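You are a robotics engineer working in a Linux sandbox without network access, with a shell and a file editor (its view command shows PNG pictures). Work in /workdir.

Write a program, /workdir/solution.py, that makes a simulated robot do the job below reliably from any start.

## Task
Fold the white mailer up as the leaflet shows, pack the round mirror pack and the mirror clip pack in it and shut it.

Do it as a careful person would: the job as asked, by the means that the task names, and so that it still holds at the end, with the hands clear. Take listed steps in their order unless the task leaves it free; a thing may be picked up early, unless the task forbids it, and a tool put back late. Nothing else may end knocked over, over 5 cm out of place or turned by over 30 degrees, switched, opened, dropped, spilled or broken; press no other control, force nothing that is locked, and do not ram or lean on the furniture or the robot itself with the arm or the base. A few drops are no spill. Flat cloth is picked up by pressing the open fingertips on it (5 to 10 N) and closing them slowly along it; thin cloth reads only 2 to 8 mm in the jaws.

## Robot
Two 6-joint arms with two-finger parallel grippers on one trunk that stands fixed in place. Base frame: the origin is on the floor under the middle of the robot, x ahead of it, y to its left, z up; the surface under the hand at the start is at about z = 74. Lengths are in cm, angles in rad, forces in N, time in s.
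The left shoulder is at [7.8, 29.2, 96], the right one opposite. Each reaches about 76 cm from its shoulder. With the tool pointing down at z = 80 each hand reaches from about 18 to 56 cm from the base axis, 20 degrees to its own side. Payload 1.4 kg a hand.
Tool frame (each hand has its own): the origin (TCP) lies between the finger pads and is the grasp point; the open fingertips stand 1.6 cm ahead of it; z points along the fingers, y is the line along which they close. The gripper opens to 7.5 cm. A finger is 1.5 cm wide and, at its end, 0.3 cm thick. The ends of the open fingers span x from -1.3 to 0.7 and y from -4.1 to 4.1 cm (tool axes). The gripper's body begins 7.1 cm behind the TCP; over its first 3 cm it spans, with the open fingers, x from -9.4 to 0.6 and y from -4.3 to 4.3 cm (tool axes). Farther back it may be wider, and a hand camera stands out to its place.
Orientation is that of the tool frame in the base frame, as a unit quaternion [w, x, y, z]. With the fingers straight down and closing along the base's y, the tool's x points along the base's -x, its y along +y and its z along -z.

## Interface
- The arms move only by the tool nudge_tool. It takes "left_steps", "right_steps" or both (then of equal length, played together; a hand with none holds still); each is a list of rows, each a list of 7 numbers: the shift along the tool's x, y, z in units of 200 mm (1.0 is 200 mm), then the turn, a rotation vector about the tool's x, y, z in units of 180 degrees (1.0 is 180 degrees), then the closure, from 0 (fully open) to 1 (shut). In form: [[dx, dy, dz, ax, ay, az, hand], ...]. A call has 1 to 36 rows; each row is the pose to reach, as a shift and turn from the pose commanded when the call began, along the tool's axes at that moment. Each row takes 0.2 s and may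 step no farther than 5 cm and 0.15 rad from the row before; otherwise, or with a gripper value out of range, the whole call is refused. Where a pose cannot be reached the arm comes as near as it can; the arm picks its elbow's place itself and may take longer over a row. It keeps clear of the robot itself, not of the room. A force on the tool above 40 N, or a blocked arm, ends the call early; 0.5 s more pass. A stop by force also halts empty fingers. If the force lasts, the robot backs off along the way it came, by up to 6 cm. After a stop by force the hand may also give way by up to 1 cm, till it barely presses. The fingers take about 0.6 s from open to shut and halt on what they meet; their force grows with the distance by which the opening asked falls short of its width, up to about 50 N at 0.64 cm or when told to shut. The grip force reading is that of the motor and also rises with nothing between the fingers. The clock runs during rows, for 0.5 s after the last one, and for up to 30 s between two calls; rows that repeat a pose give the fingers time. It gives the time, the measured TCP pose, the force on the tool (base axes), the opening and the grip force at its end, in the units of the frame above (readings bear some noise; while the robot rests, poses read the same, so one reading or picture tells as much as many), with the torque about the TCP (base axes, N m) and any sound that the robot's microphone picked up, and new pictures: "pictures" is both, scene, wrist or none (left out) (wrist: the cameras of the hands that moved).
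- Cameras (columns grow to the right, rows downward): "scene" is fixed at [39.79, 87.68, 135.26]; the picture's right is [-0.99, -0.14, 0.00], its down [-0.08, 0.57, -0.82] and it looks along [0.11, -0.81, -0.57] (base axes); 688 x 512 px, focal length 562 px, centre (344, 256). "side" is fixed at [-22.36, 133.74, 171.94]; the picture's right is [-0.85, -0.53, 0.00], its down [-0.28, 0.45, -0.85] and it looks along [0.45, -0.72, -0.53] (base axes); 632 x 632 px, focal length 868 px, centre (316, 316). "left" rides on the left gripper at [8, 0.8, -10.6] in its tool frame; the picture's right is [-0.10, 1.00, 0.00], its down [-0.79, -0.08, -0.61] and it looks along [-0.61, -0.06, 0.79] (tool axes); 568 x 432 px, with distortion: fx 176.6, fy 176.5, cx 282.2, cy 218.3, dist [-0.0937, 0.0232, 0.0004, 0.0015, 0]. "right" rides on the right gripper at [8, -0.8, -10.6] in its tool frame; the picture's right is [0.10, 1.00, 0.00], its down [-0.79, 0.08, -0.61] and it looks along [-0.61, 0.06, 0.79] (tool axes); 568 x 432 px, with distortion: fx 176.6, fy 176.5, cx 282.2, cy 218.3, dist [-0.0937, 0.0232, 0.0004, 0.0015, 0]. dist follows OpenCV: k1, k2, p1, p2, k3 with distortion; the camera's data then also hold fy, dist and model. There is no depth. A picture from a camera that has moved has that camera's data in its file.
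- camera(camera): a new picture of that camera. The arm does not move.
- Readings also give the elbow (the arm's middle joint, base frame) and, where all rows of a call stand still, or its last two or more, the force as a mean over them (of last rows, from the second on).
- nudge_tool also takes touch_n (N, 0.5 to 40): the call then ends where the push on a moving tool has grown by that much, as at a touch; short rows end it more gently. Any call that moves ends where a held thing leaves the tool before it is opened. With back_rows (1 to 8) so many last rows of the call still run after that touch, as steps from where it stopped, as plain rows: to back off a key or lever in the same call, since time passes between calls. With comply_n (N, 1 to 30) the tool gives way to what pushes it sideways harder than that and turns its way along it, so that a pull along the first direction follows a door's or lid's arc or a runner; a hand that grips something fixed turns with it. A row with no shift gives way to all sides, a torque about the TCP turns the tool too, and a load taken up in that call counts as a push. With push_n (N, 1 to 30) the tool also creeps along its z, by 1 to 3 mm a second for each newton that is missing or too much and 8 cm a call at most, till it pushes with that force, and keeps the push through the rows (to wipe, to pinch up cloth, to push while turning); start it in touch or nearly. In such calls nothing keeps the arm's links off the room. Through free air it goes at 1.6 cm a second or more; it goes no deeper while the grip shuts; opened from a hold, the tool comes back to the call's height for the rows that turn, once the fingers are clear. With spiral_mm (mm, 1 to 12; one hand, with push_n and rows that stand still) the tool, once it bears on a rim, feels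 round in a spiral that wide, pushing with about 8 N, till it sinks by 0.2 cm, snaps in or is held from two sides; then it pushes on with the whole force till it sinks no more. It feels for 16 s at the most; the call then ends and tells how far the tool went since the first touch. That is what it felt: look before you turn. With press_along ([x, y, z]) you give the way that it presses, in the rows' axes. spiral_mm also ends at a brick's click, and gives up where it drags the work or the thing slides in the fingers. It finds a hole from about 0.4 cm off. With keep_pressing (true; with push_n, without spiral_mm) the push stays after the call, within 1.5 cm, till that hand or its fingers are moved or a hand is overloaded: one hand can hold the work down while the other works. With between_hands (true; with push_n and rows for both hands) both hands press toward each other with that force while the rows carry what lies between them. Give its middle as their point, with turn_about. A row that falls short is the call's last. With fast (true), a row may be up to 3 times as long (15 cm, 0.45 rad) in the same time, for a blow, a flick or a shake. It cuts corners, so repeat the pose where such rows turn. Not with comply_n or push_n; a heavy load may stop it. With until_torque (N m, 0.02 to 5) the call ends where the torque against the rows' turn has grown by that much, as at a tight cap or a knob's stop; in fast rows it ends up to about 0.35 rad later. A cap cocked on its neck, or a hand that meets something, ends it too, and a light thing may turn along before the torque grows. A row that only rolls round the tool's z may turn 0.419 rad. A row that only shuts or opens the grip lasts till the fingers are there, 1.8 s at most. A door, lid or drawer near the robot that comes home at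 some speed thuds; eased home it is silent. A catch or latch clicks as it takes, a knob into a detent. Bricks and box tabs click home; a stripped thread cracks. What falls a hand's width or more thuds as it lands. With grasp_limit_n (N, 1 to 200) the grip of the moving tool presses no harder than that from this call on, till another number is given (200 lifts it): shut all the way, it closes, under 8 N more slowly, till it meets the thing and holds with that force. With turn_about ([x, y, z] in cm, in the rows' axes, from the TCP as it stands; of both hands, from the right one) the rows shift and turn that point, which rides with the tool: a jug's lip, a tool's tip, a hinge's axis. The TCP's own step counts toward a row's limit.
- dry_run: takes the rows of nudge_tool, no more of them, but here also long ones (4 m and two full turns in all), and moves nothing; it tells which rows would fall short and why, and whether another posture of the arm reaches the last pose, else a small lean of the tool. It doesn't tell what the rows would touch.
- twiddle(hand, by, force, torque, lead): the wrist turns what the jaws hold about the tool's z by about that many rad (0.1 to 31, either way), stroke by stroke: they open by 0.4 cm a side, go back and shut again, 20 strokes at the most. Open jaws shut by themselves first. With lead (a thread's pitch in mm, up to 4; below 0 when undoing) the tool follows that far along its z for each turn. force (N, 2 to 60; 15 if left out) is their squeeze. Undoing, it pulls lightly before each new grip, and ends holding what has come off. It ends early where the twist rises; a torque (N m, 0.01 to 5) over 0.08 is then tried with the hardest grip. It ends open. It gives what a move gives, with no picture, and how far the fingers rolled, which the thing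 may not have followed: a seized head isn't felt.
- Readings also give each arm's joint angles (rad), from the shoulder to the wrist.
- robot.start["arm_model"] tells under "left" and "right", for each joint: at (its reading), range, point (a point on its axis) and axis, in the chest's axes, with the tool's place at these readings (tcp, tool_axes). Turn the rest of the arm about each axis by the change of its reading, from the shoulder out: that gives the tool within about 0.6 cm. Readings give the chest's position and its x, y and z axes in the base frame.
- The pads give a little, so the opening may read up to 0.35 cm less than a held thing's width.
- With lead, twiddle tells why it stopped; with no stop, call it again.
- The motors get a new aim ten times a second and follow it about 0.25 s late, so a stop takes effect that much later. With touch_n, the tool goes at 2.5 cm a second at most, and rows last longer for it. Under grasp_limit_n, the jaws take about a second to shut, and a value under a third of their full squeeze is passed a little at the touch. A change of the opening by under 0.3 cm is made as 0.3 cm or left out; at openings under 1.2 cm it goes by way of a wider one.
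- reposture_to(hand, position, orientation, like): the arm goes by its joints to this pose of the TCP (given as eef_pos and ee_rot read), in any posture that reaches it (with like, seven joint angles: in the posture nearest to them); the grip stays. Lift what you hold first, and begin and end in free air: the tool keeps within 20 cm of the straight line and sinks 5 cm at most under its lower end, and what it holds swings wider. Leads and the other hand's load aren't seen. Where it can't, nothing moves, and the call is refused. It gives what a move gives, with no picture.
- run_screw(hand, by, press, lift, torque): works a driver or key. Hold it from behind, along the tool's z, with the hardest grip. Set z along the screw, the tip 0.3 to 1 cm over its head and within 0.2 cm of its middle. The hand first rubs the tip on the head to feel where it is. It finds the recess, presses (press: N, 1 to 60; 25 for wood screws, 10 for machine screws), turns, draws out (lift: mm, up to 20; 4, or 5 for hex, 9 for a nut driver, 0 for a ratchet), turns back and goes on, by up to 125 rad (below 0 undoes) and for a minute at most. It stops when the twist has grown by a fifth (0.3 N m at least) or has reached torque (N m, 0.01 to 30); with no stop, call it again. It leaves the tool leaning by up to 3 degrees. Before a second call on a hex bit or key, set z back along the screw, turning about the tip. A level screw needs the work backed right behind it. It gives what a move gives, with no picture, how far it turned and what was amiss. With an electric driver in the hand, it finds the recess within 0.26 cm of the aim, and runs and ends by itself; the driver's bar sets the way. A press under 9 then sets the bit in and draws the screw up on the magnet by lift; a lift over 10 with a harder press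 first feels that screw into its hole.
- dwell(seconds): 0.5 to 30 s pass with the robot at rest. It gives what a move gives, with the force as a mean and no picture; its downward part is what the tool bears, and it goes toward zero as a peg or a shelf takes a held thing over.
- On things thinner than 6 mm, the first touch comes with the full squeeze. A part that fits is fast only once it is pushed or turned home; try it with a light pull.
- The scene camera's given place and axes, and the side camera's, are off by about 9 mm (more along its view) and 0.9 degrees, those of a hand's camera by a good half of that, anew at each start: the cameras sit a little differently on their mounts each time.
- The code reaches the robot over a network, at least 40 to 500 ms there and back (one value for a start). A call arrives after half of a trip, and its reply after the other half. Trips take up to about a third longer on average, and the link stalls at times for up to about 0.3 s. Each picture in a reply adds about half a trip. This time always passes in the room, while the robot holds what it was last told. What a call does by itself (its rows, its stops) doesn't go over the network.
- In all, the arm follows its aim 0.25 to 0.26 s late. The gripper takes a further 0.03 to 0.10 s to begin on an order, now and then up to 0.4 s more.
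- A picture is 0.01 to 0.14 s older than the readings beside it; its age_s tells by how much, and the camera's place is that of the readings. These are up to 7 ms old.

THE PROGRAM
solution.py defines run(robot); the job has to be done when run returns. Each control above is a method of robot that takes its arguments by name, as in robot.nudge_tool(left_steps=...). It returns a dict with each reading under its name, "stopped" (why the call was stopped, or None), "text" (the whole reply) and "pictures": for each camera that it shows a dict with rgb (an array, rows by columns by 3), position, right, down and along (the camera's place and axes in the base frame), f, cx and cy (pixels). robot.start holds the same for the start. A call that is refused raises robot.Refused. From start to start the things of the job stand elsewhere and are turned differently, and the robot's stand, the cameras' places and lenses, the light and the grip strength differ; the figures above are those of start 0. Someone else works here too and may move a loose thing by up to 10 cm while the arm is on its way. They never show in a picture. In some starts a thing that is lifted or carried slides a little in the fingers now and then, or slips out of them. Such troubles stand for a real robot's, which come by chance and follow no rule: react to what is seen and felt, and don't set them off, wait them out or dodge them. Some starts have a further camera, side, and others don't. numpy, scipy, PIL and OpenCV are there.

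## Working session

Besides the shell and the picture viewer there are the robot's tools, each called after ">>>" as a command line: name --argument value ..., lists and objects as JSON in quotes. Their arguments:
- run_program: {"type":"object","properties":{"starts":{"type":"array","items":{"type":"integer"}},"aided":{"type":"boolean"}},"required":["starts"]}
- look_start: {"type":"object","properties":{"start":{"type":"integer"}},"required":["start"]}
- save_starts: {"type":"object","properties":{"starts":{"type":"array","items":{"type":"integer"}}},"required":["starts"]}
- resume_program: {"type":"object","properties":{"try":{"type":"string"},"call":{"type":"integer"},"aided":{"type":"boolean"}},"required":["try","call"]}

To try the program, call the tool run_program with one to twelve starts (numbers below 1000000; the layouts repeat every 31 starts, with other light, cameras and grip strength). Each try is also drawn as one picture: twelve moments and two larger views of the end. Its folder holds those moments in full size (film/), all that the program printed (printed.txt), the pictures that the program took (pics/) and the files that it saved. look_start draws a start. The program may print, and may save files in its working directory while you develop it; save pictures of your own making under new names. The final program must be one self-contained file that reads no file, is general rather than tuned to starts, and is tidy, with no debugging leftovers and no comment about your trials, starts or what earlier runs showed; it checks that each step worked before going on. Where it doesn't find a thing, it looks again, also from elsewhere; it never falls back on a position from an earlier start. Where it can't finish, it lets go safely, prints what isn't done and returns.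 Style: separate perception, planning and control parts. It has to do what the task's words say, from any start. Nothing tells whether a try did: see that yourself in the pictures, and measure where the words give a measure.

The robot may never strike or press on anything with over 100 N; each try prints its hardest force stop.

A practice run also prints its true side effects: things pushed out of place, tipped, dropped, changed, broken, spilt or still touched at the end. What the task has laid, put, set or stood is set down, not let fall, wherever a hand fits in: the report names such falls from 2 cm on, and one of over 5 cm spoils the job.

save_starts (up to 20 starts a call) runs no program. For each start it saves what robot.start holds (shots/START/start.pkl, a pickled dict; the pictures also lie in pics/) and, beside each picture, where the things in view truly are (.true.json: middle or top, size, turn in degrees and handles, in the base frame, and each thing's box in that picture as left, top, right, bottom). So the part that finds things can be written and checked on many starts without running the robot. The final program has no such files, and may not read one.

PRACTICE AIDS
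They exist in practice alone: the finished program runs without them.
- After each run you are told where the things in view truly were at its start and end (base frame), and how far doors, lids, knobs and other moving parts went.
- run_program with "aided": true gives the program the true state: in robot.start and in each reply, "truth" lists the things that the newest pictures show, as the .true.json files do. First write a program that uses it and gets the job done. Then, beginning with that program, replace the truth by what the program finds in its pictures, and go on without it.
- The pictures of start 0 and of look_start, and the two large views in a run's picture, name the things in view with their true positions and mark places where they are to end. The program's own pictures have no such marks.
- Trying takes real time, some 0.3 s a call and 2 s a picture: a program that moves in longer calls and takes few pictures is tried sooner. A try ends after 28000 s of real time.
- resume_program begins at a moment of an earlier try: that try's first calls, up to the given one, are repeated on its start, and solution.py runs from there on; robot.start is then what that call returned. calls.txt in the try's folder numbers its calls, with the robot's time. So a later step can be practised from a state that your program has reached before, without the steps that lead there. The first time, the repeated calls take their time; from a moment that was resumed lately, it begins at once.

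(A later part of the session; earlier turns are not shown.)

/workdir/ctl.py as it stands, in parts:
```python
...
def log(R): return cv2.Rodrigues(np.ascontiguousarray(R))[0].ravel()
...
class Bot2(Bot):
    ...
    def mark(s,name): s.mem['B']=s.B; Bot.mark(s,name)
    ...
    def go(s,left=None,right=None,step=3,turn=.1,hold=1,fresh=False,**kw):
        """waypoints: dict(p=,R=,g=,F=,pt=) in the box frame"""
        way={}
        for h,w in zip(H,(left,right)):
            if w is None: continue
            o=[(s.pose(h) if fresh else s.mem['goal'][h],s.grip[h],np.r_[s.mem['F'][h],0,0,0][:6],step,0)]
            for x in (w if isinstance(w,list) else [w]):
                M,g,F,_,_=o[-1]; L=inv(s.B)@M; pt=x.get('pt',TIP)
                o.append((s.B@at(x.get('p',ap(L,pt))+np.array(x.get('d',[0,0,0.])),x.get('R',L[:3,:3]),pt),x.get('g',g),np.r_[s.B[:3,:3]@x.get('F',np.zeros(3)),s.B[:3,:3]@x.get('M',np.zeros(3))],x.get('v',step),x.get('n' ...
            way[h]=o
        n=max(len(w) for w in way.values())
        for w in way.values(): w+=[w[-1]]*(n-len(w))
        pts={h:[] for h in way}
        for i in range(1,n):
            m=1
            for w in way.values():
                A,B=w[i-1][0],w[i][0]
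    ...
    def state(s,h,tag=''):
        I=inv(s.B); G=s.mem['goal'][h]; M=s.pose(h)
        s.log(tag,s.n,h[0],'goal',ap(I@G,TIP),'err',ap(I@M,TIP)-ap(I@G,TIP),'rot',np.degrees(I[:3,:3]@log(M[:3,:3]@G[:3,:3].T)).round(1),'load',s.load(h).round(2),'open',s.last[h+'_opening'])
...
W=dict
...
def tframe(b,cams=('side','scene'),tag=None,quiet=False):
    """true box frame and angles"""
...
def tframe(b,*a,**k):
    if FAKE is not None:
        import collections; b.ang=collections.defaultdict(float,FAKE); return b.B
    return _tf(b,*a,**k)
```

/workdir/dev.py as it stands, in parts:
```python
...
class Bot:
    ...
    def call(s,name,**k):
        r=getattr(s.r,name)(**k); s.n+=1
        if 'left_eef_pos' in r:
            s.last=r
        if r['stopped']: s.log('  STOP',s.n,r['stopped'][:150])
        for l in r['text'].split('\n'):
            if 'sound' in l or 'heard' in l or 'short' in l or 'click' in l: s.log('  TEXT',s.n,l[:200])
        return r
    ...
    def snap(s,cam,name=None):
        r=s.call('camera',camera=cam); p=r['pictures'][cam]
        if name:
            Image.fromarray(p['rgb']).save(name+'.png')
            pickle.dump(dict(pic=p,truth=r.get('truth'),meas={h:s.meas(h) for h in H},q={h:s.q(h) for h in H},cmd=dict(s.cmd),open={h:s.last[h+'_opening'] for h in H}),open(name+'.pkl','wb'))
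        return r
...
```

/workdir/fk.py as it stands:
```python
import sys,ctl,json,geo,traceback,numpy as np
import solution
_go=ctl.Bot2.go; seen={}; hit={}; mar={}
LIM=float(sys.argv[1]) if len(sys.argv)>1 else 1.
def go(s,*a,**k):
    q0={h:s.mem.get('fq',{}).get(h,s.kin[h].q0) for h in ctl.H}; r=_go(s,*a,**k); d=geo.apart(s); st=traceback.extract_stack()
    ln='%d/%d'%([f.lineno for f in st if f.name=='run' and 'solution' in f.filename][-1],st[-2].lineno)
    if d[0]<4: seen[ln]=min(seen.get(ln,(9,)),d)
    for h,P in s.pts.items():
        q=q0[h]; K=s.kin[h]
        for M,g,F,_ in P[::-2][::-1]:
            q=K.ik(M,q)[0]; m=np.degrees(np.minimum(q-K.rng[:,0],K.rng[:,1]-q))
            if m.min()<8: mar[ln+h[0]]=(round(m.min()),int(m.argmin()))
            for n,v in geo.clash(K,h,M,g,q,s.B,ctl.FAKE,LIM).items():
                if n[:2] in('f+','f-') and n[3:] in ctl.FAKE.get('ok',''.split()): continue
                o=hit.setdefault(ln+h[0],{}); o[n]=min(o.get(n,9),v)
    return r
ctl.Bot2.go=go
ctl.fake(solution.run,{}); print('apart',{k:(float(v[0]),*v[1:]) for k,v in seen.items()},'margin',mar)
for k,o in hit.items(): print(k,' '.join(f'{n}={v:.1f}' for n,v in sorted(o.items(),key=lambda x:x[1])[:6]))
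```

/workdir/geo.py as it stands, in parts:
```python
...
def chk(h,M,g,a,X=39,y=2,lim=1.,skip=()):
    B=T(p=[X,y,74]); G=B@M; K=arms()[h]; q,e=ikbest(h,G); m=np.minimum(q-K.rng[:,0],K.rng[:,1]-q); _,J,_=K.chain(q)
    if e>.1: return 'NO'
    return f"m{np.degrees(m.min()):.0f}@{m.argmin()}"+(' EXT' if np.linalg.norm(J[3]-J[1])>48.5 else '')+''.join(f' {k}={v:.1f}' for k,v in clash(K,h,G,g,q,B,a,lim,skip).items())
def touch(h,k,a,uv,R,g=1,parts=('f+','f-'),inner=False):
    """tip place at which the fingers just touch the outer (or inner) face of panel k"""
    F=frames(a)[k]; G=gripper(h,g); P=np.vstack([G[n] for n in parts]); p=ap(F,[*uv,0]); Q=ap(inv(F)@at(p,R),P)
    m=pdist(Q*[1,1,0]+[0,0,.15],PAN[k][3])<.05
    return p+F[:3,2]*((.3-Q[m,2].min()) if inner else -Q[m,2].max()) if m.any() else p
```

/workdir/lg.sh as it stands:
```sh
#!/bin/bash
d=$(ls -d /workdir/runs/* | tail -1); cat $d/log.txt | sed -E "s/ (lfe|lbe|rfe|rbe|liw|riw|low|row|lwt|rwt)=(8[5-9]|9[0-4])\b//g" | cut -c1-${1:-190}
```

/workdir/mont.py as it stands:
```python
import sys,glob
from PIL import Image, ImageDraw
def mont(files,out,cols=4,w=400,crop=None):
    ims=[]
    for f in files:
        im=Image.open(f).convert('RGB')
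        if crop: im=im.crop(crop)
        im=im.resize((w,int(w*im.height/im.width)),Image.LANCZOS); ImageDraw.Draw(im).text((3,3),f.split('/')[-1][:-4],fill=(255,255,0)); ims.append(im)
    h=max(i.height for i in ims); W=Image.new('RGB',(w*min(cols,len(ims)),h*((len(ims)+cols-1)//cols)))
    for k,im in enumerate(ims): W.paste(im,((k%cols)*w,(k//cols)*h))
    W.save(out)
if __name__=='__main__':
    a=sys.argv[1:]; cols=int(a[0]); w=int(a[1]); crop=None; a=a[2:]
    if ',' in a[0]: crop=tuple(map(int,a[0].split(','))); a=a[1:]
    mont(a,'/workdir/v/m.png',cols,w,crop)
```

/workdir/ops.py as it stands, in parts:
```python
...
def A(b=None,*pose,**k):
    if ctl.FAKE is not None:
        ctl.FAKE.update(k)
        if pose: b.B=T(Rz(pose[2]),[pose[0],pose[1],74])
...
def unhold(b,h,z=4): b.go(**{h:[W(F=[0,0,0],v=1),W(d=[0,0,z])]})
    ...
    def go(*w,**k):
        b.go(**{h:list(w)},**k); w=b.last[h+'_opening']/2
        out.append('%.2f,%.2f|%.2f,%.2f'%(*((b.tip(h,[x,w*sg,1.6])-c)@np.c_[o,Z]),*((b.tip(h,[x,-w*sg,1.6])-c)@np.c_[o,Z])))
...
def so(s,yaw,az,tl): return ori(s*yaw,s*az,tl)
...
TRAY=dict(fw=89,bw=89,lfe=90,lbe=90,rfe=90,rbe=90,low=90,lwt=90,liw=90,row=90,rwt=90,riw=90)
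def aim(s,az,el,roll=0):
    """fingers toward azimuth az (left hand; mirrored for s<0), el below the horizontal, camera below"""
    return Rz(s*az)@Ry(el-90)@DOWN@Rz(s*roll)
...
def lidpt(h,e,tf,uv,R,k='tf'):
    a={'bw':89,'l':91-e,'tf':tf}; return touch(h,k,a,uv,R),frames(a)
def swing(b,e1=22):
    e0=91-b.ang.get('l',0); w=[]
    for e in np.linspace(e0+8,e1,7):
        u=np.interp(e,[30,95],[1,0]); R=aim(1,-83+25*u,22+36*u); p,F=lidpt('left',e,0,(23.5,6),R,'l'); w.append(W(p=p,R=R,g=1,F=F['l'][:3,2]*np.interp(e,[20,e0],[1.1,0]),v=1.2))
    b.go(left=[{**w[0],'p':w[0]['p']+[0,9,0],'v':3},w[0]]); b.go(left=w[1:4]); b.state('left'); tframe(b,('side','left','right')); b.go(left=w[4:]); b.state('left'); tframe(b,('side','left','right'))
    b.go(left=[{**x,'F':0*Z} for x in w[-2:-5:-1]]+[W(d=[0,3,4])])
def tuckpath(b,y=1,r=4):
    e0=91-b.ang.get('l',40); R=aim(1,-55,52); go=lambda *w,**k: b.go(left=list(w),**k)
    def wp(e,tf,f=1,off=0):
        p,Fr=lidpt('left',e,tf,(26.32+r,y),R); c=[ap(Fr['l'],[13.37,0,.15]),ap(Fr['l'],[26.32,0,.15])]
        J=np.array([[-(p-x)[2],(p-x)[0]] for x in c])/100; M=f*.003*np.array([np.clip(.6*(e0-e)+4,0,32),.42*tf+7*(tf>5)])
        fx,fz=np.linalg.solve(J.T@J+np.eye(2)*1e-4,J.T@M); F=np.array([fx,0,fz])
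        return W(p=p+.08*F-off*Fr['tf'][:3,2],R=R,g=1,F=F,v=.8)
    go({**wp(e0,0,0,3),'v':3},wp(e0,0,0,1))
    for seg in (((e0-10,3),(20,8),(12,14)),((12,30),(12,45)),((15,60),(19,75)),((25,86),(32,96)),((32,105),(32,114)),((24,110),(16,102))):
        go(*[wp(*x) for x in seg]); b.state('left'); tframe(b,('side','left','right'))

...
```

View /workdir/runs/054_start1/w.png

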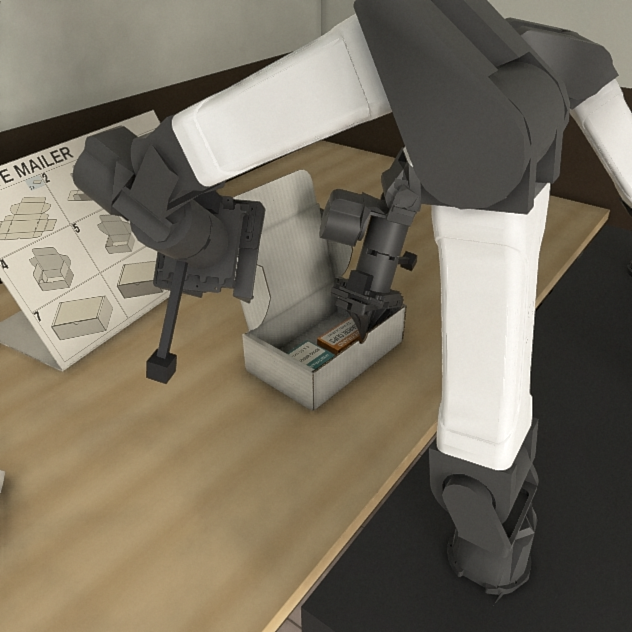

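```bash
cd /workdir && cat feas.py t.py && cat >> ops.py <<'E'
def tow(b,X,y,yaw,h='right'):
    s=1 if h=='left' else -1; R=so(s,-90,-90,12); p=np.array([-6.5,4.5*s,4.]); go=lambda *w,**k: b.go(**{h:list(w)},**k)
    go(W(p=p+8*Z,R=R,g=.45),W(p=p,v=1.5)); go(W(g=1),hold=6,grasp_limit_n=20); b.state(h)
    b.B=T(Rz(yaw),[X,y,74]); go(W(p=p+.1*Z,R=R,v=1)); b.state(h); go(W(g=.45),hold=2); go(W(d=8*Z))
E
cat > t2.py <<'E'
from ops import *
a=dict(TRAY,llw=92,rlw=92)
for X in (34,37,40,42.5):
  print('X',X)
  for e,tf in ((45,0),(12,14),(12,45),(32,96),(32,114),(16,102)):
    R=aim(1,-55,52); p,F=lidpt('left',e,tf,(30.3,1),R); print(' ',e,tf,p.round(1),chk('left',at(p,R),1,dict(a,l=91-e,tf=tf),X,2,skip=('f+','f-')))
  for az,el,roll in ((-85,45,0),(-75,35,0),(-85,30,0),(-70,50,0)):
    R=aim(-1,az,el,roll); p=touch('right','bw',dict(a,l=60),(9.5,-6),R); print('  back',az,el,p.round(1),chk('right',at(p,R),1,dict(a,l=55),X,2))
E
python3 t2.py
```

```text
"""offline: feasibility of an op over box poses"""
import sys,ctl,geo,collections,os
from ops import *
ctl.fake(lambda r:None); ctl.Bot2.log=lambda *a:None
_go=ctl.Bot2.go; st={}
def go(s,*a,**k):
    r=_go(s,*a,**k)
    for h in H:
        K=s.kin[h]; q=s.mem['fq'].get(h,K.q0); m=np.degrees(np.minimum(q-K.rng[:,0],K.rng[:,1]-q)); _,J,_=K.chain(q)
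        st['m']=min(st.get('m',(99,)),(round(m.min()),h[0]+str(m.argmin())))
        st['e']=max(st.get('e',0),np.linalg.norm(J[3]-J[1]))
        P,N,rr=cloud(K,h,s.cmd[h],s.grip[h],q); st['p']=min(st.get('p',99),np.maximum(P[:,0]-rr-16.5,P[:,2]-rr-85).min())
    st['a']=min(st.get('a',99),geo.apart(s)[0]); return r
ctl.Bot2.go=go
def feas(fn,X,y,yaw,ang={}):
    ctl.FAKE=ang; b=Bot2(ctl.Fake(),'/workdir/runs/016_start1/m1.pkl'); b.dry=False
    for h in H: b.kin[h].x*=0
    b.B=T(p=[36,0,74]); _go(b,left=W(p=[0,14,12],R=DOWN,g=1),right=W(p=[0,-14,12],R=DOWN,g=1)); b.B=T(Rz(yaw),[X,y,74]); st.clear()
    try: fn(b)
    except RuntimeError: return 'NO'
    return 'm%d%s e%.0f p%.0f a%.0f'%(*st['m'],st['e'],st['p'],st['a'])
def grid(fn,Xs,ys,yaws=(0,)):
    for y in ys:
        for w in yaws: print('y',y,'yaw',w,' | '.join(f'{X}: '+feas(fn,X,y,w) for X in Xs),flush=True)
from ops import *
import itertools
def best(h,seq,X,y):
    K=arms()[h]; B=T(p=[X,y,74]); q=None; mm=99; cl={}
    for w,a in seq:
        G=B@at(w['p'],w['R'],w.get('pt',TIP)); q,e=ikbest(h,G) if q is None else K.ik(G,q,true=False,n=60)
        if e>.1: return 'NO'
        m=np.degrees(np.minimum(q-K.rng[:,0],K.rng[:,1]-q))
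        if m.min()<mm: mm=m.min(); j=m.argmin()
        for k,v in clash(K,h,G,w.get('g',1),q,B,a,1.).items():
            if not(k[0]=='f' and k[3:] in OK): cl[k]=min(cl.get(k,9),v)
    return f'{mm:.0f}@{j}'+''.join(f' {k}={v:.1f}' for k,v in cl.items())
if __name__=='__main__':
  OK=['llw','l']
  print(wingfold(1,-10,90)['R'].round(2),frames({'bw':89,'l':-10})['l'][:3,2])
  for l,t,o in ((-30,0,4),(-30,0,0),(-12,45,0),(-8,90,0),(-5,130,0),(-5,175,0)):
    seq=[(wingfold(1,l,t,out=o,back=1.5*(t==0)),{**TRAY,'l':l,'llw':t})]
    print(l,t,[best('left',seq,X,y) for X,y in ((35,0),(38,0),(41,0),(41,4),(41,-4))])
X 34
  45 0 [-4.6  1.  19.5] m50@2
  12 14 [-9.9  1.  10. ] m29@2
  12 45 [-9.5  1.   7.8] m27@2 PLATE=0.0
  32 96 [-6.4  1.  10.4] m34@2
  32 114 [-5.4  1.   9.9] m35@2
  16 102 [-6.9  1.   6.5] m29@2
  back -85 45 [ 9.1 -6.   3. ] m50@4 f+:bw=0.0 f+:l=0.1 f+:rbe=0.1 f+:rlw=0.5 f+:row=0.0 f+:rwt=0.4 f+:riw=0.6
  back -75 35 [10.1 -6.   2.9] m47@4 f+:bw=0.0 f+:l=0.4 f+:rbe=0.2 f+:rlw=0.6 f+:row=0.0 f+:rwt=0.3 f+:riw=0.5 cam:table=0.7
  back -85 30 [ 9.1 -6.   3. ] m36@4 f+:bw=0.0 f+:l=0.3 f+:rbe=0.1 f+:rlw=0.6 f+:row=0.1 f+:rwt=0.4 f+:riw=0.5 cam:table=-0.6
  back -70 50 [10.1 -6.   2.9] m62@4 f+:bw=0.0 body:l=0.7 f+:l=0.0 f+:rbe=0.8 body:rlw=0.6 f+:rlw=0.2 f+:row=0.9 f+:rwt=0.5 f+:riw=0.5
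X 37
  45 0 [-4.6  1.  19.5] m55@2
  12 14 [-9.9  1.  10. ] m33@2
  12 45 [-9.5  1.   7.8] m31@2
  32 96 [-6.4  1.  10.4] m38@2
  32 114 [-5.4  1.   9.9] m40@2
  16 102 [-6.9  1.   6.5] m34@2
  back -85 45 [ 9.1 -6.   3. ] m49@4 f+:bw=0.0 f+:l=0.1 f+:rbe=0.1 f+:rlw=0.5 f+:row=0.0 f+:rwt=0.4 f+:riw=0.6
  back -75 35 [10.1 -6.   2.9] m46@4 f+:bw=0.0 f+:l=0.4 f+:rbe=0.2 f+:rlw=0.6 f+:row=0.0 f+:rwt=0.3 f+:riw=0.5 cam:table=0.7
  back -85 30 [ 9.1 -6.   3. ] m35@4 f+:bw=0.0 f+:l=0.3 f+:rbe=0.1 f+:rlw=0.6 f+:row=0.1 f+:rwt=0.4 f+:riw=0.5 cam:table=-0.6
  back -70 50 [10.1 -6.   2.9] m61@4 f+:bw=0.0 body:l=0.7 f+:l=0.0 f+:rbe=0.8 body:rlw=0.6 f+:rlw=0.2 f+:row=0.9 f+:rwt=0.5 f+:riw=0.5
X 40
  45 0 [-4.6  1.  19.5] m60@2
  12 14 [-9.9  1.  10. ] m37@2
  12 45 [-9.5  1.   7.8] m36@2
  32 96 [-6.4  1.  10.4] m44@2
  32 114 [-5.4  1.   9.9] m45@2
  16 102 [-6.9  1.   6.5] m39@2
  back -85 45 [ 9.1 -6.   3. ] m48@4 f+:bw=0.0 f+:l=0.1 f+:rbe=0.1 f+:rlw=0.5 f+:row=0.0 f+:rwt=0.4 f+:riw=0.6
  back -75 35 [10.1 -6.   2.9] m45@4 f+:bw=0.0 f+:l=0.4 f+:rbe=0.2 f+:rlw=0.6 f+:row=0.0 f+:rwt=0.3 f+:riw=0.5 cam:table=0.7
  back -85 30 [ 9.1 -6.   3. ] m34@4 f+:bw=0.0 f+:l=0.3 f+:rbe=0.1 f+:rlw=0.6 f+:row=0.1 f+:rwt=0.4 f+:riw=0.5 cam:table=-0.6
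  back -70 50 [10.1 -6.   2.9] m60@4 f+:bw=0.0 body:l=0.7 f+:l=0.0 f+:rbe=0.8 body:rlw=0.6 f+:rlw=0.2 f+:row=0.9 f+:rwt=0.5 f+:riw=0.5
X 42.5
  45 0 [-4.6  1.  19.5] m62@3
  12 14 [-9.9  1.  10. ] m41@2
  12 45 [-9.5  1.   7.8] m40@2
  32 96 [-6.4  1.  10.4] m48@2
  32 114 [-5.4  1.   9.9] m50@2
  16 102 [-6.9  1.   6.5] m44@2
  back -85 45 [ 9.1 -6.   3. ] m48@4 f+:bw=0.0 f+:l=0.1 f+:rbe=0.1 f+:rlw=0.5 f+:row=0.0 f+:rwt=0.4 f+:riw=0.6
  back -75 35 [10.1 -6.   2.9] m44@4 f+:bw=0.0 f+:l=0.4 f+:rbe=0.2 f+:rlw=0.6 f+:row=0.0 f+:rwt=0.3 f+:riw=0.5 cam:table=0.7
  back -85 30 [ 9.1 -6.   3. ] m34@4 f+:bw=0.0 f+:l=0.3 f+:rbe=0.1 f+:rlw=0.6 f+:row=0.1 f+:rwt=0.4 f+:riw=0.5 cam:table=-0.6
  back -70 50 [10.1 -6.   2.9] m60@4 f+:bw=0.0 body:l=0.7 f+:l=0.0 f+:rbe=0.8 body:rlw=0.6 f+:rlw=0.2 f+:row=0.9 f+:rwt=0.5 f+:riw=0.5
```

```bash
cd /workdir && cat > solution.py <<'E'
import sys; sys.path.insert(0,'/workdir')
from ops import *
ALL=('side','left','right')
@guard
def run(robot):
    b=Bot2(robot,'/workdir/runs/054_start1/m15.pkl'); b.dry=False; A(**TRAY,l=-17,llw=96,rlw=98,ok=['l','llw','tf']); b.B=tframe(b,ALL); b.ang['l']=-17
    unhold(b,'right',10); b.go(right=W(p=[-6,-18,14],R=DOWN)); b.go(right=W(p=[4,-20,12],R=aim(-1,-70,45))); b.B=tframe(b,ALL); b.ang['l']=-17; b.mark('m16')
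    swing(b); b.B=tframe(b,ALL); b.snap('side','b'); b.snap('left','bl'); b.snap('right','br'); b.mark('m17')
E
python3 fk.py
```

```text
fake ok
apart {} margin {}
7/24r f+:riw=0.6 f+:fw=0.7 f+:rwt=0.7 body:fw=0.7 body:rwt=0.8 body:riw=0.8
```

>>> resume_program --try "054_start1" --call 552 --aided true

```text
start 1: the program ran to its end; ended at 914 s after 25 calls; force stops 0; side effects: none; picture: runs/055_start1/film.png
truly, at the start (base frame, cm): white mailer middle [41.9, 0.4, 74.1], turned -102.0 degrees; round mirror pack middle [47.3, 37.3, 75.0], turned 138.0 degrees; white mailer inside top [42.3, 0.3, 74.3], turned -102.0 degrees; mirror clip pack middle [47.7, -33.3, 75.0], turned -54.0 degrees; white mailer right front ear middle [29.4, -10.8, 74.1], turned to -0.0 degrees (shut 90.0, open 0.0); white mailer left front ear middle [35.0, 15.6, 74.1], turned to -0.0 degrees (shut 90.0, open 0.0); white mailer right outer wall middle [38.9, -13.5, 74.1], turned to 0.0 degrees (shut 90.0, open 0.0); white mailer right wall top middle [38.1, -17.1, 74.1], turned to 0.0 degrees (shut 90.0, open 0.0); white mailer left wall top middle [45.6, 17.9, 74.1], turned to 0.0 degrees (shut 90.0, open 0.0); white mailer left outer wall middle [44.8, 14.3, 74.1], turned to 0.0 degrees (shut 90.0, open 0.0); white mailer right inner wall middle [37.4, -20.7, 74.1], turned to 0.0 degrees (shut 90.0, open 0.0); white mailer left inner wall middle [46.3, 21.4, 74.1], turned to 0.0 degrees (shut 90.0, open 0.0); white mailer front wall middle [32.1, 2.4, 74.1], turned to 0.0 degrees (shut 90.0, open 0.0); white mailer right back ear middle [48.7, -14.9, 74.1], turned to 0.0 degrees (shut 90.0, open 0.0); white mailer left back ear middle [54.3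, 11.5, 74.1], turned to 0.0 degrees (shut 90.0, open 0.0); white mailer back wall middle [51.7, -1.7, 74.1], turned to -0.0 degrees (shut 90.0, open 0.0)
truly, at the end (base frame, cm): white mailer middle [37.3, -1.0, 74.1], turned -91.0 degrees; round mirror pack middle [37.5, 3.3, 75.3], turned 88.0 degrees; white mailer inside top [37.7, -1.0, 74.3], turned -91.0 degrees; mirror clip pack middle [37.1, -5.1, 75.3], turned 87.0 degrees; white mailer right lid wing middle [42.5, -10.5, 87.8], turned to 95.8 degrees (shut 90.0, open 0.0); white mailer left lid wing middle [42.8, 8.3, 87.8], turned to 97.3 degrees (shut 90.0, open 0.0); white mailer right wall top middle [37.2, -11.5, 80.9], turned to 85.5 degrees (shut 90.0, open 0.0); white mailer right outer wall middle [37.2, -11.9, 77.5], turned to 89.6 degrees (shut 90.0, open 0.0); white mailer right inner wall middle [37.2, -11.1, 77.6], turned to 93.9 degrees (shut 90.0, open 0.0); white mailer tuck flap middle [47.0, -1.2, 96.5], turned to -0.9 degrees (shut 90.0, open 0.0); white mailer right front ear middle [33.5, -11.5, 77.4], turned to 89.6 degrees (shut 90.0, open 0.0); white mailer lid middle [45.1, -1.1, 87.2], turned to -12.3 degrees (shut 90.0, open 0.0); white mailer left wall top middle [37.5, 9.5, 80.9], turned to 90.3 degrees (shut 90.0, open 0.0); white mailer back wall middle [43.9, -1.1, 77.5], turned to 91.0 degrees (shut 90.0, open 0.0); white mailer left outer wall middle [37.5, 9.8, 77.5], turned to 89.6 degrees (shut 90.0, open 0.0); white mailer left inner wall middle [37.5, 9.1, 77.5], turned to 89.1 degrees (shut 90.0, open 0.0)
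truly, parts that move: white mailer right front ear turns from 90 (shut) to 0 (open) degrees: -0 at the start, -0 to 89.6 on the way, 89.6 at the end; white mailer left front ear turns from 90 (shut) to 0 (open) degrees: -0 at the start, -0 to 89.6 on the way, 89.6 at the end; white mailer right outer wall turns from 90 (shut) to 0 (open) degrees: 0 at the start, 0 to 89.6 on the way, 89.6 at the end; white mailer right wall top turns from 90 (shut) to 0 (open) degrees: 0 at the start, 0 to 85.7 on the way, 85.5 at the end; white mailer left wall top turns from 90 (shut) to 0 (open) degrees: 0 at the start, 0 to 91.1 on the way, 90.3 at the end; white mailer left outer wall turns from 90 (shut) to 0 (open) degrees: 0 at the start, 0 to 89.6 on the way, 89.6 at the end; white mailer right inner wall turns from 90 (shut) to 0 (open) degrees: 0 at the start, 0 to 93.9 on the way, 93.9 at the end; white mailer left inner wall turns from 90 (shut) to 0 (open) degrees: 0 at the start, 0 to 89.1 on the way, 89.1 at the end
```

```bash
cd /workdir && ./lg.sh && python3 mont.py 3 520 runs/055_start1/b.png runs/055_start1/bl.png runs/055_start1/br.png
```

```text
T 555 [42.5  3.3] -4.8 bw=90 fw=90 llw=97 l=-17 rlw=96
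T 561 [42.5  3.3] -4.8 bw=90 llw=97 l=-17 rlw=96
MARK m16 call 561
 563 l goal [ 4.94  6.   17.02] err [-0.04  0.    0.09] rot [-0.2  0.1 -0.2] load [-0.31 -0.75 -0.71  0.02 -0.07  0.16] open 0.0
T 566 [38.5  0.5] -1.9 bw=91 llw=97 l=-9 rlw=96
 567 l goal [-2.35  6.   11.35] err [-0.71  0.2  -0.57] rot [ 0.6  1.7 -0.1] load [-0.11  0.11  0.21 -0.02 -0.03  0.02] open 0.0
T 570 [37.3 -1. ] -0.8 bw=91 llw=98 l=-12 rlw=96
T 574 [37.3 -1. ] -0.8 bw=91 llw=97 l=-12 rlw=96
MARK m17 call 577
MARK end call 577
```

View /workdir/v/m.png

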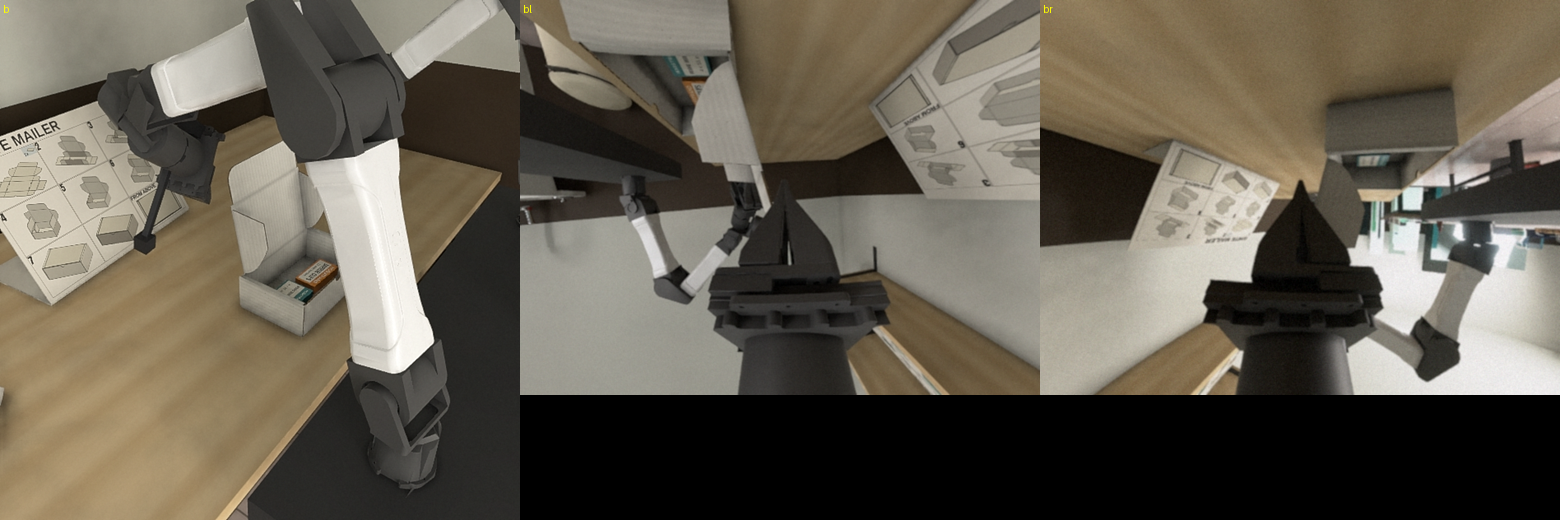

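```bash
cd /workdir && cat >> ops.py <<'E'
def frontstop(b,y=1):
    R=aim(-1,0,50); p=np.array([-7.25,y,2.5]); b.go(right=[W(p=p+[-5,0,7],R=R,g=0),W(p=p+[-2,0,0]),W(p=p,v=1)])
def backstop(b,y=-5):
    R=aim(-1,-84,42); p=touch('right','bw',{'bw':90},(9.5,y),R); b.go(right=[W(p=[-4,-20,8],R=aim(-1,-50,50),g=1),W(p=p+[2,-14,3],R=R),W(p=p+[2,0,0]),W(p=p+[.1,0,0],v=1)])
def swing(b,e1=20):
    e0=91-b.ang.get('l',0)
    def wp(e,f=1):
        u=np.interp(e,[30,95],[1,0]); R=aim(1,-83+20*u,22+30*u); p,F=lidpt('left',e,0,(23.5,3.5),R,'l'); Fv=f*F['l'][:3,2]*np.interp(e,[20,e0-15,e0],[1.3,.6,0]); return W(p=p+.08*Fv,R=R,g=1,F=Fv,v=1.2)
    x=wp(e0+8); b.go(left=[{**x,'p':x['p']+[0,11,0],'v':3},x]); frontstop(b)
    b.go(left=[wp(e) for e in np.linspace(e0-5,52,5)]); b.state('left'); tframe(b,('side','left','right'))
    b.go(right=[W(d=[-3,0,0]),W(d=[-1,-14,5],R=aim(-1,-30,60))])
    b.go(left=[wp(e) for e in np.linspace(44,e1,4)]); b.state('left'); tframe(b,('side','left','right')); b.call('dwell',seconds=10)
    b.go(left=[wp(e,0) for e in (32,44,56,66)]+[W(d=[0,3,4])])
E
cat > solution.py <<'E'
import sys; sys.path.insert(0,'/workdir')
from ops import *
ALL=('side','left','right')
@guard
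def run(robot):
    b=Bot2(robot,'/workdir/runs/055_start1/m16.pkl'); b.dry=False; A(**TRAY,l=-17,llw=96,rlw=98,ok=['l','llw','tf']); b.B=tframe(b,ALL); b.ang['l']=-17
    b.go(right=W(p=[-10,-14,12],R=aim(-1,-30,60)))
    swing(b); A(l=40); b.B=tframe(b,ALL); b.snap('side','b'); b.mark('m17')
    backstop(b); tuckpath(b); b.snap('side','c'); b.snap('left','cl'); b.mark('m18')
E
sed -i "s/e0=91-b.ang.get('l',40); R=aim(1,-55,52)/e0=91-b.ang['l']; R=aim(1,-55,52)/" ops.py; python3 fk.py
```

```text
fake ok
apart {'8/221': (3.5, 'body', 'link')} margin {}
8/220l body:tf=0.2 body:llw=0.6 body:l=0.8
8/213r PLATE=0.0 f+:fw=0.0 f-:fw=0.0
8/221l body:tf=0.2 body:l=0.9
8/222r PLATE=0.0
9/215r f+:bw=0.0 f+:row=0.2 f+:rbe=0.2 body:l=0.3 f+:rwt=0.4 body:rlw=0.4
9/170l body:tf=0.0 wrist:tf=0.0 f+:fw=0.0 f-:fw=0.0
```

```bash
cd /workdir && sed -i "s/(23.5,3.5),R,'l')/(23.5,5.3-2*u),R,'l')/; s/def frontstop(b,y=1)/def frontstop(b,y=2.5)/; s/W(p=p+\[-5,0,7\],R=R,g=0),W(p=p+\[-2,0,0\])/W(p=p+[-2,0,6],R=R,g=0),W(p=p+[-1.5,0,0])/; s/b.go(right=\[W(d=\[-3,0,0\]),W(d=\[-1,-14,5\]/b.go(right=[W(d=[-1.5,0,0]),W(d=[-1,-14,5]/" ops.py && sed -i "s/x.get('n',0)))$/x.get('n',0)))/" ctl.py && python3 fk.py
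```

```text
UNREACHABLE left [14.73 16.3  14.26] [-0.06  1.3   0.39  1.5   0.4  -1.67] 0.9522551337113627
[(10, 'run'), (8, 'run'), (220, 'swing'), (6, 'go'), (86, 'go')]
apart {} margin {}
```

```bash
cd /workdir && sed -i "s/x=wp(e0+8); b.go(left=\[{\*\*x,'p':x\['p'\]+\[0,11,0\]/x=wp(e0+6); b.go(left=[{**x,'p':x['p']+[-1,7,1]/" ops.py && python3 fk.py
```

```text
fake ok
apart {'8/221': (3.4, 'body', 'link')} margin {}
8/213r PLATE=0.0 f-:fw=0.0 f+:fw=0.0
8/222r PLATE=0.0 f-:fw=0.5 f-:row=0.7 f-:rfe=0.7
9/215r f+:bw=0.0 f+:row=0.2 f+:rbe=0.2 body:l=0.3 f+:rwt=0.4 body:rlw=0.4
9/170l body:tf=0.0 wrist:tf=0.0 f-:fw=0.0 f+:fw=0.0
```

```bash
cd /workdir && cat >> ops.py <<'E'
def frontstop(b,y=3.5):
    R=aim(-1,-42,45); p=touch('right','fw',{'fw':90},(-9.8,y),R); b.go(right=[W(p=p+[-2,-2,6],R=R,g=1),W(p=p+[-1.5,0,0]),W(p=p,v=1)])
E
python3 fk.py
```

```text
fake ok
apart {} margin {}
8/226r f-:fw=0.0 f+:fw=0.2
9/215r f+:bw=0.0 f+:row=0.2 f+:rbe=0.2 body:l=0.3 f+:rwt=0.4 body:rlw=0.4
9/170l body:tf=0.0 wrist:tf=0.0 f+:fw=0.0 f-:fw=0.0
```

>>> resume_program --try "055_start1" --call 561 --aided true

```text
start 1: the program ran to its end; ended at 957 s after 49 calls; force stops 0; side effects: mailer lid is still touched; picture: runs/056_start1/film.png
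truly, at the start (base frame, cm): white mailer middle [41.9, 0.4, 74.1], turned -102.0 degrees; round mirror pack middle [47.3, 37.3, 75.0], turned 138.0 degrees; white mailer inside top [42.3, 0.3, 74.3], turned -102.0 degrees; mirror clip pack middle [47.7, -33.3, 75.0], turned -54.0 degrees; white mailer right front ear middle [29.4, -10.8, 74.1], turned to -0.0 degrees (shut 90.0, open 0.0); white mailer left front ear middle [35.0, 15.6, 74.1], turned to -0.0 degrees (shut 90.0, open 0.0); white mailer right outer wall middle [38.9, -13.5, 74.1], turned to 0.0 degrees (shut 90.0, open 0.0); white mailer right wall top middle [38.1, -17.1, 74.1], turned to 0.0 degrees (shut 90.0, open 0.0); white mailer left wall top middle [45.6, 17.9, 74.1], turned to 0.0 degrees (shut 90.0, open 0.0); white mailer left outer wall middle [44.8, 14.3, 74.1], turned to 0.0 degrees (shut 90.0, open 0.0); white mailer right inner wall middle [37.4, -20.7, 74.1], turned to 0.0 degrees (shut 90.0, open 0.0); white mailer left inner wall middle [46.3, 21.4, 74.1], turned to 0.0 degrees (shut 90.0, open 0.0); white mailer front wall middle [32.1, 2.4, 74.1], turned to 0.0 degrees (shut 90.0, open 0.0); white mailer right back ear middle [48.7, -14.9, 74.1], turned to 0.0 degrees (shut 90.0, open 0.0); white mailer left back ear middle [54.3, 11.5, 74.1], turned to 0.0 degrees (shut 90.0, open 0.0); white mailer back wall middle [51.7, -1.7, 74.1], turned to -0.0 degrees (shut 90.0, open 0.0)
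truly, at the end (base frame, cm): white mailer middle [37.7, -1.3, 74.1], turned -90.0 degrees; round mirror pack middle [37.8, 3.1, 75.3], turned 89.0 degrees; white mailer lid middle [37.7, -1.3, 81.1], turned to 86.9 degrees (shut 90.0, open 0.0); white mailer tuck flap middle [28.3, -1.3, 81.3], turned to 1.5 degrees (shut 90.0, open 0.0); white mailer front wall middle [31.1, -1.3, 77.5], turned to 90.6 degrees (shut 90.0, open 0.0); white mailer back wall middle [44.3, -1.3, 77.5], turned to 91.1 degrees (shut 90.0, open 0.0); white mailer left lid wing middle [37.5, 8.1, 78.6], turned to 96.8 degrees (shut 90.0, open 0.0); white mailer left wall top middle [37.7, 9.2, 80.9], turned to 90.2 degrees (shut 90.0, open 0.0); white mailer right lid wing middle [37.5, -10.7, 78.6], turned to 95.8 degrees (shut 90.0, open 0.0); white mailer left front ear middle [34.1, 9.2, 77.3], turned to 89.6 degrees (shut 90.0, open 0.0); white mailer right outer wall middle [37.7, -12.1, 77.5], turned to 89.6 degrees (shut 90.0, open 0.0); white mailer right wall top middle [37.7, -11.8, 80.9], turned to 85.5 degrees (shut 90.0, open 0.0); white mailer left outer wall middle [37.7, 9.6, 77.5], turned to 89.6 degrees (shut 90.0, open 0.0); mailer leaflet middle [84.3, 10.5, 87.3], turned -83.0 degrees
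truly, parts that move: white mailer right front ear turns from 90 (shut) to 0 (open) degrees: -0 at the start, -0 to 89.6 on the way, 89.6 at the end; white mailer left front ear turns from 90 (shut) to 0 (open) degrees: -0 at the start, -0 to 89.6 on the way, 89.6 at the end; white mailer right outer wall turns from 90 (shut) to 0 (open) degrees: 0 at the start, 0 to 89.6 on the way, 89.6 at the end; white mailer right wall top turns from 90 (shut) to 0 (open) degrees: 0 at the start, 0 to 85.5 on the way, 85.5 at the end; white mailer left wall top turns from 90 (shut) to 0 (open) degrees: 0 at the start, 0 to 90.3 on the way, 90.2 at the end; white mailer left outer wall turns from 90 (shut) to 0 (open) degrees: 0 at the start, 0 to 89.6 on the way, 89.6 at the end; white mailer right inner wall turns from 90 (shut) to 0 (open) degrees: 0 at the start, 0 to 93.9 on the way, 93.9 at the end; white mailer left inner wall turns from 90 (shut) to 0 (open) degrees: 0 at the start, 0 to 89.2 on the way, 89.2 at the end
```

```bash
cd /workdir && ./lg.sh && python3 mont.py 3 520 runs/056_start1/b.png runs/056_start1/c.png runs/056_start1/cl.png
```

```text
T 564 [42.5  3.3] -4.8 bw=90 llw=97 l=-17 rlw=96
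 568 l goal [ 1.16  3.98 15.34] err [0.7  0.4  0.15] rot [ 0.7 -1.8  0.5] load [-1.29 -0.74 -0.41  0.04  0.14 -0.03] open 0.0
T 571 [40.8 -0.1] -13.4 tilt 1 74.2 bw=91 fw=91 llw=97 l=29
 573 l goal [-2.53  3.3  10.96] err [ 2.49 -0.29  2.07] rot [-1.1 -5.8  0.8] load [-1.85 -0.66 -5.29 -0.17 -0.14 -0.02] open 0.0
T 576 [39.3 -1.3] -5.3 fw=91 llw=97 l=33 rlw=96 tf=-2
T 581 [37.9 -1.3] 1.7 bw=91 fw=91 llw=97 l=10 rlw=96
MARK m17 call 582
 585 l goal [-9.9   1.    9.98] err [0.25 0.12 0.09] rot [ 0.2 -0.4  0.7] load [ 0.28 -0.3  -1.16 -0.04  0.02 -0.08] open 0.0
T 588 [37.4 -1.3] -0.3 bw=91 fw=91 llw=97 l=79 rlw=96 tf=2
 589 l goal [-9.34  1.    7.73] err [ 0.67 -0.02  0.29] rot [-0.1 -1.3  0.5] load [ 0.85 -0.09 -1.04 -0.08 -0.08  0.06] open 0.0
T 592 [37.5 -1.3] -0.1 bw=91 fw=91 llw=97 l=86 rlw=96 tf=2
 593 l goal [-7.81  1.    7.91] err [ 1.09 -0.18  0.63] rot [-0.8 -2.5  1.1] load [ 1.83 -0.47 -0.92  0.16  0.22 -0.05] open 0.0
T 596 [37.7 -1.3] -0.2 bw=91 fw=91 llw=97 l=84 rlw=96 tf=2
 597 l goal [-6.16  1.   10.22] err [1.68 0.06 0.65] rot [-0.6 -3.5  1.8] load [ 0.17 -0.52 -0.26  0.25  0.17  0.04] open 0.0
T 600 [37.7 -1.3] 0.0 bw=91 fw=91 llw=97 l=72 rlw=96
 601 l goal [-5.16  1.    9.73] err [1.89 0.19 0.67] rot [-0.  -3.9  1.8] load [ 0.1  -0.16 -0.74  0.    0.06  0.05] open 0.0
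T 604 [37.7 -1.3] 0.0 bw=91 fw=91 llw=97 l=73 rlw=96
 605 l goal [-6.61  1.    6.46] err [ 2.57 -0.22  1.39] rot [-0.9 -4.8  2.6] load [-1.15  0.17 -2.24 -0.37 -0.37  0.  ] open 0.0
T 608 [37.7 -1.3] 0.0 bw=91 fw=91 llw=97 l=87 rlw=96
MARK m18 call 610
MARK end call 610
```

View /workdir/v/m.png

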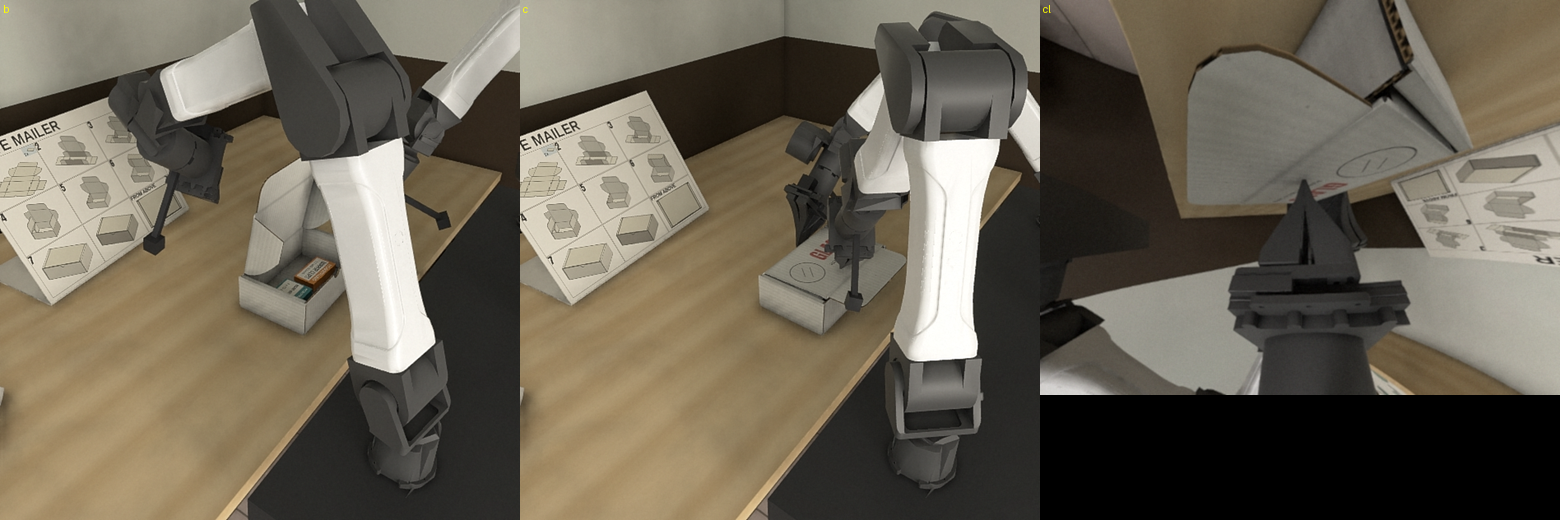

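```bash
cd /workdir && cat >> ops.py <<'E'
def tuckpath(b,y=0,r=4.2,dbg=True):
    e0=91-b.ang['l']; t0=b.ang.get('tf',0); go=lambda *w,**k: b.go(left=list(w),**k)
    def wp(e,tf,f=1,off=0):
        R=Ry(-np.interp(tf-e,[-45,0,80],[0,8,32]))@ori(-90,-90,18); p,Fr=lidpt('left',e,tf,(26.32+r,y),R); c=[ap(Fr['l'],[13.37,0,.15]),ap(Fr['l'],[26.32,0,.15])]
        J=np.array([[-(p-x)[2],(p-x)[0]] for x in c])/100; M=f*.003*np.array([np.clip(.6*(e0-e)+4,0,32),.42*tf+7*(tf>5)])
        fx,fz=np.linalg.solve(J.T@J+np.eye(2)*1e-4,J.T@-M); F=np.array([-fx,0,-fz])
        if e<12: F=f*(1.2+tf/60)*Fr['tf'][:3,2]
        return W(p=p+.08*F-off*Fr['tf'][:3,2],R=R,g=1,F=F,v=.8)
    go({**wp(e0+12,t0,0),'v':3})
    for seg in ([(e,t0+4) for e in np.linspace(e0,5,6)],((4,20),(5,40)),((6,58),(9,74)),((17,84),(25,92),(33,98)),((33,106),(33,115)),((25,111),(16,102))):
        w=[wp(*x) for x in seg]; go(*w)
        if dbg: b.log(seg[-1],w[-1]['F']); b.state('left'); tframe(b,('side','left','right'))
E
cat > solution.py <<'E'
import sys; sys.path.insert(0,'/workdir')
from ops import *
ALL=('side','left','right')
@guard
def run(robot):
    b=Bot2(robot,'/workdir/runs/056_start1/m18.pkl'); b.dry=False; A(**TRAY,l=85,llw=96,rlw=98,ok=['l','llw','tf'])
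    b.go(left=[W(d=[2,0,5],v=1),W(p=[0,4,22],R=ori(-90,-90,18))]); b.B=tframe(b,ALL); b.ang['l']=b.ang.get('l',45) if ctl.FAKE is None else 45
    R=aim(-1,-84,42); p=touch('right','bw',{'bw':90},(9.5,-5),R); b.go(right=[W(p=p+[2,0,0]),W(p=p+[.1,0,0],v=1)]); b.mark('m19')
    tuckpath(b); b.snap('side','c'); b.snap('left','cl'); b.mark('m20')
E
python3 fk.py; python3 -c "
from ops import *
e0=46
for e,tf in ((30,4),(17,84),(33,98),(33,115),(16,102)):
  R=Ry(-np.interp(tf-e,[-45,0,80],[0,8,32]))@ori(-90,-90,18); p,Fr=lidpt('left',e,tf,(30.5,0),R); c=[ap(Fr['l'],[13.37,0,.15]),ap(Fr['l'],[26.32,0,.15])]
  J=np.array([[-(p-x)[2],(p-x)[0]] for x in c])/100; M=.003*np.array([np.clip(.6*(e0-e)+4,0,32),.42*tf+7*(tf>5)])
  print(e,tf,R[:,2],p,np.linalg.solve(J.T@J+np.eye(2)*1e-4,J.T@M),Fr['tf'][:3,2],chk('left',at(p,R),1,dict(TRAY,l=91-e,tf=tf),37.7,-1.3))
"
```

```text
fake ok
apart {} margin {}
7/7l f-:fw=0.9 f+:fw=0.9
8/8r f+:bw=0.0 f+:row=0.2 f+:rbe=0.2 f+:rwt=0.4 f+:riw=0.6 f+:rlw=0.7
9/228l f-:fw=0.0 f+:fw=0.1
30 4 [ 0.06 -0.31 -0.95] [-7.99  0.   15.62] [-0.06 -0.23] [-0.44  0.   -0.9 ] m41@3 f-:tf=0.0 f+:tf=0.1
17 84 [ 0.45 -0.31 -0.84] [-7.73  0.    7.01] [ 2.98 -0.48] [ 0.92  0.   -0.39] m49@2 f-:fw=0.8 f+:fw=0.5 f-:tf=0.2 f+:tf=0.0
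33 98 [ 0.44 -0.31 -0.84] [-6.33  0.   10.35] [ 3.12 -1.11] [ 0.91  0.   -0.42] m54@2 f-:tf=0.2 f+:tf=0.0
33 115 [ 0.5  -0.31 -0.81] [-5.2   0.    9.86] [ 3.54 -1.18] [ 0.99  0.   -0.14] m51@2 f-:tf=0.2 f+:tf=0.0
16 102 [ 0.5  -0.31 -0.81] [-6.5   0.    6.31] [ 3.35 -0.36] [ 1.    0.   -0.07] m47@2 f-:fw=0.0 f+:fw=0.0 f-:tf=0.2 f+:tf=0.0
```

```bash
cd /workdir && sed -i "s/((25,111),(16,102))):\$/((27,113),(20,107))):/" ops.py && tail -4 ops.py | head -2 && python3 fk.py
```

```text
    go({**wp(e0+12,t0,0),'v':3})
    for seg in ([(e,t0+4) for e in np.linspace(e0,5,6)],((4,20),(5,40)),((6,58),(9,74)),((17,84),(25,92),(33,98)),((33,106),(33,115)),((27,113),(20,107))):
fake ok
apart {} margin {}
7/7l f-:fw=0.9 f+:fw=0.9
8/8r f+:bw=0.0 f+:row=0.2 f+:rbe=0.2 f+:rwt=0.4 f+:riw=0.6 f+:rlw=0.7
9/228l f+:fw=0.4 f-:fw=0.4
```

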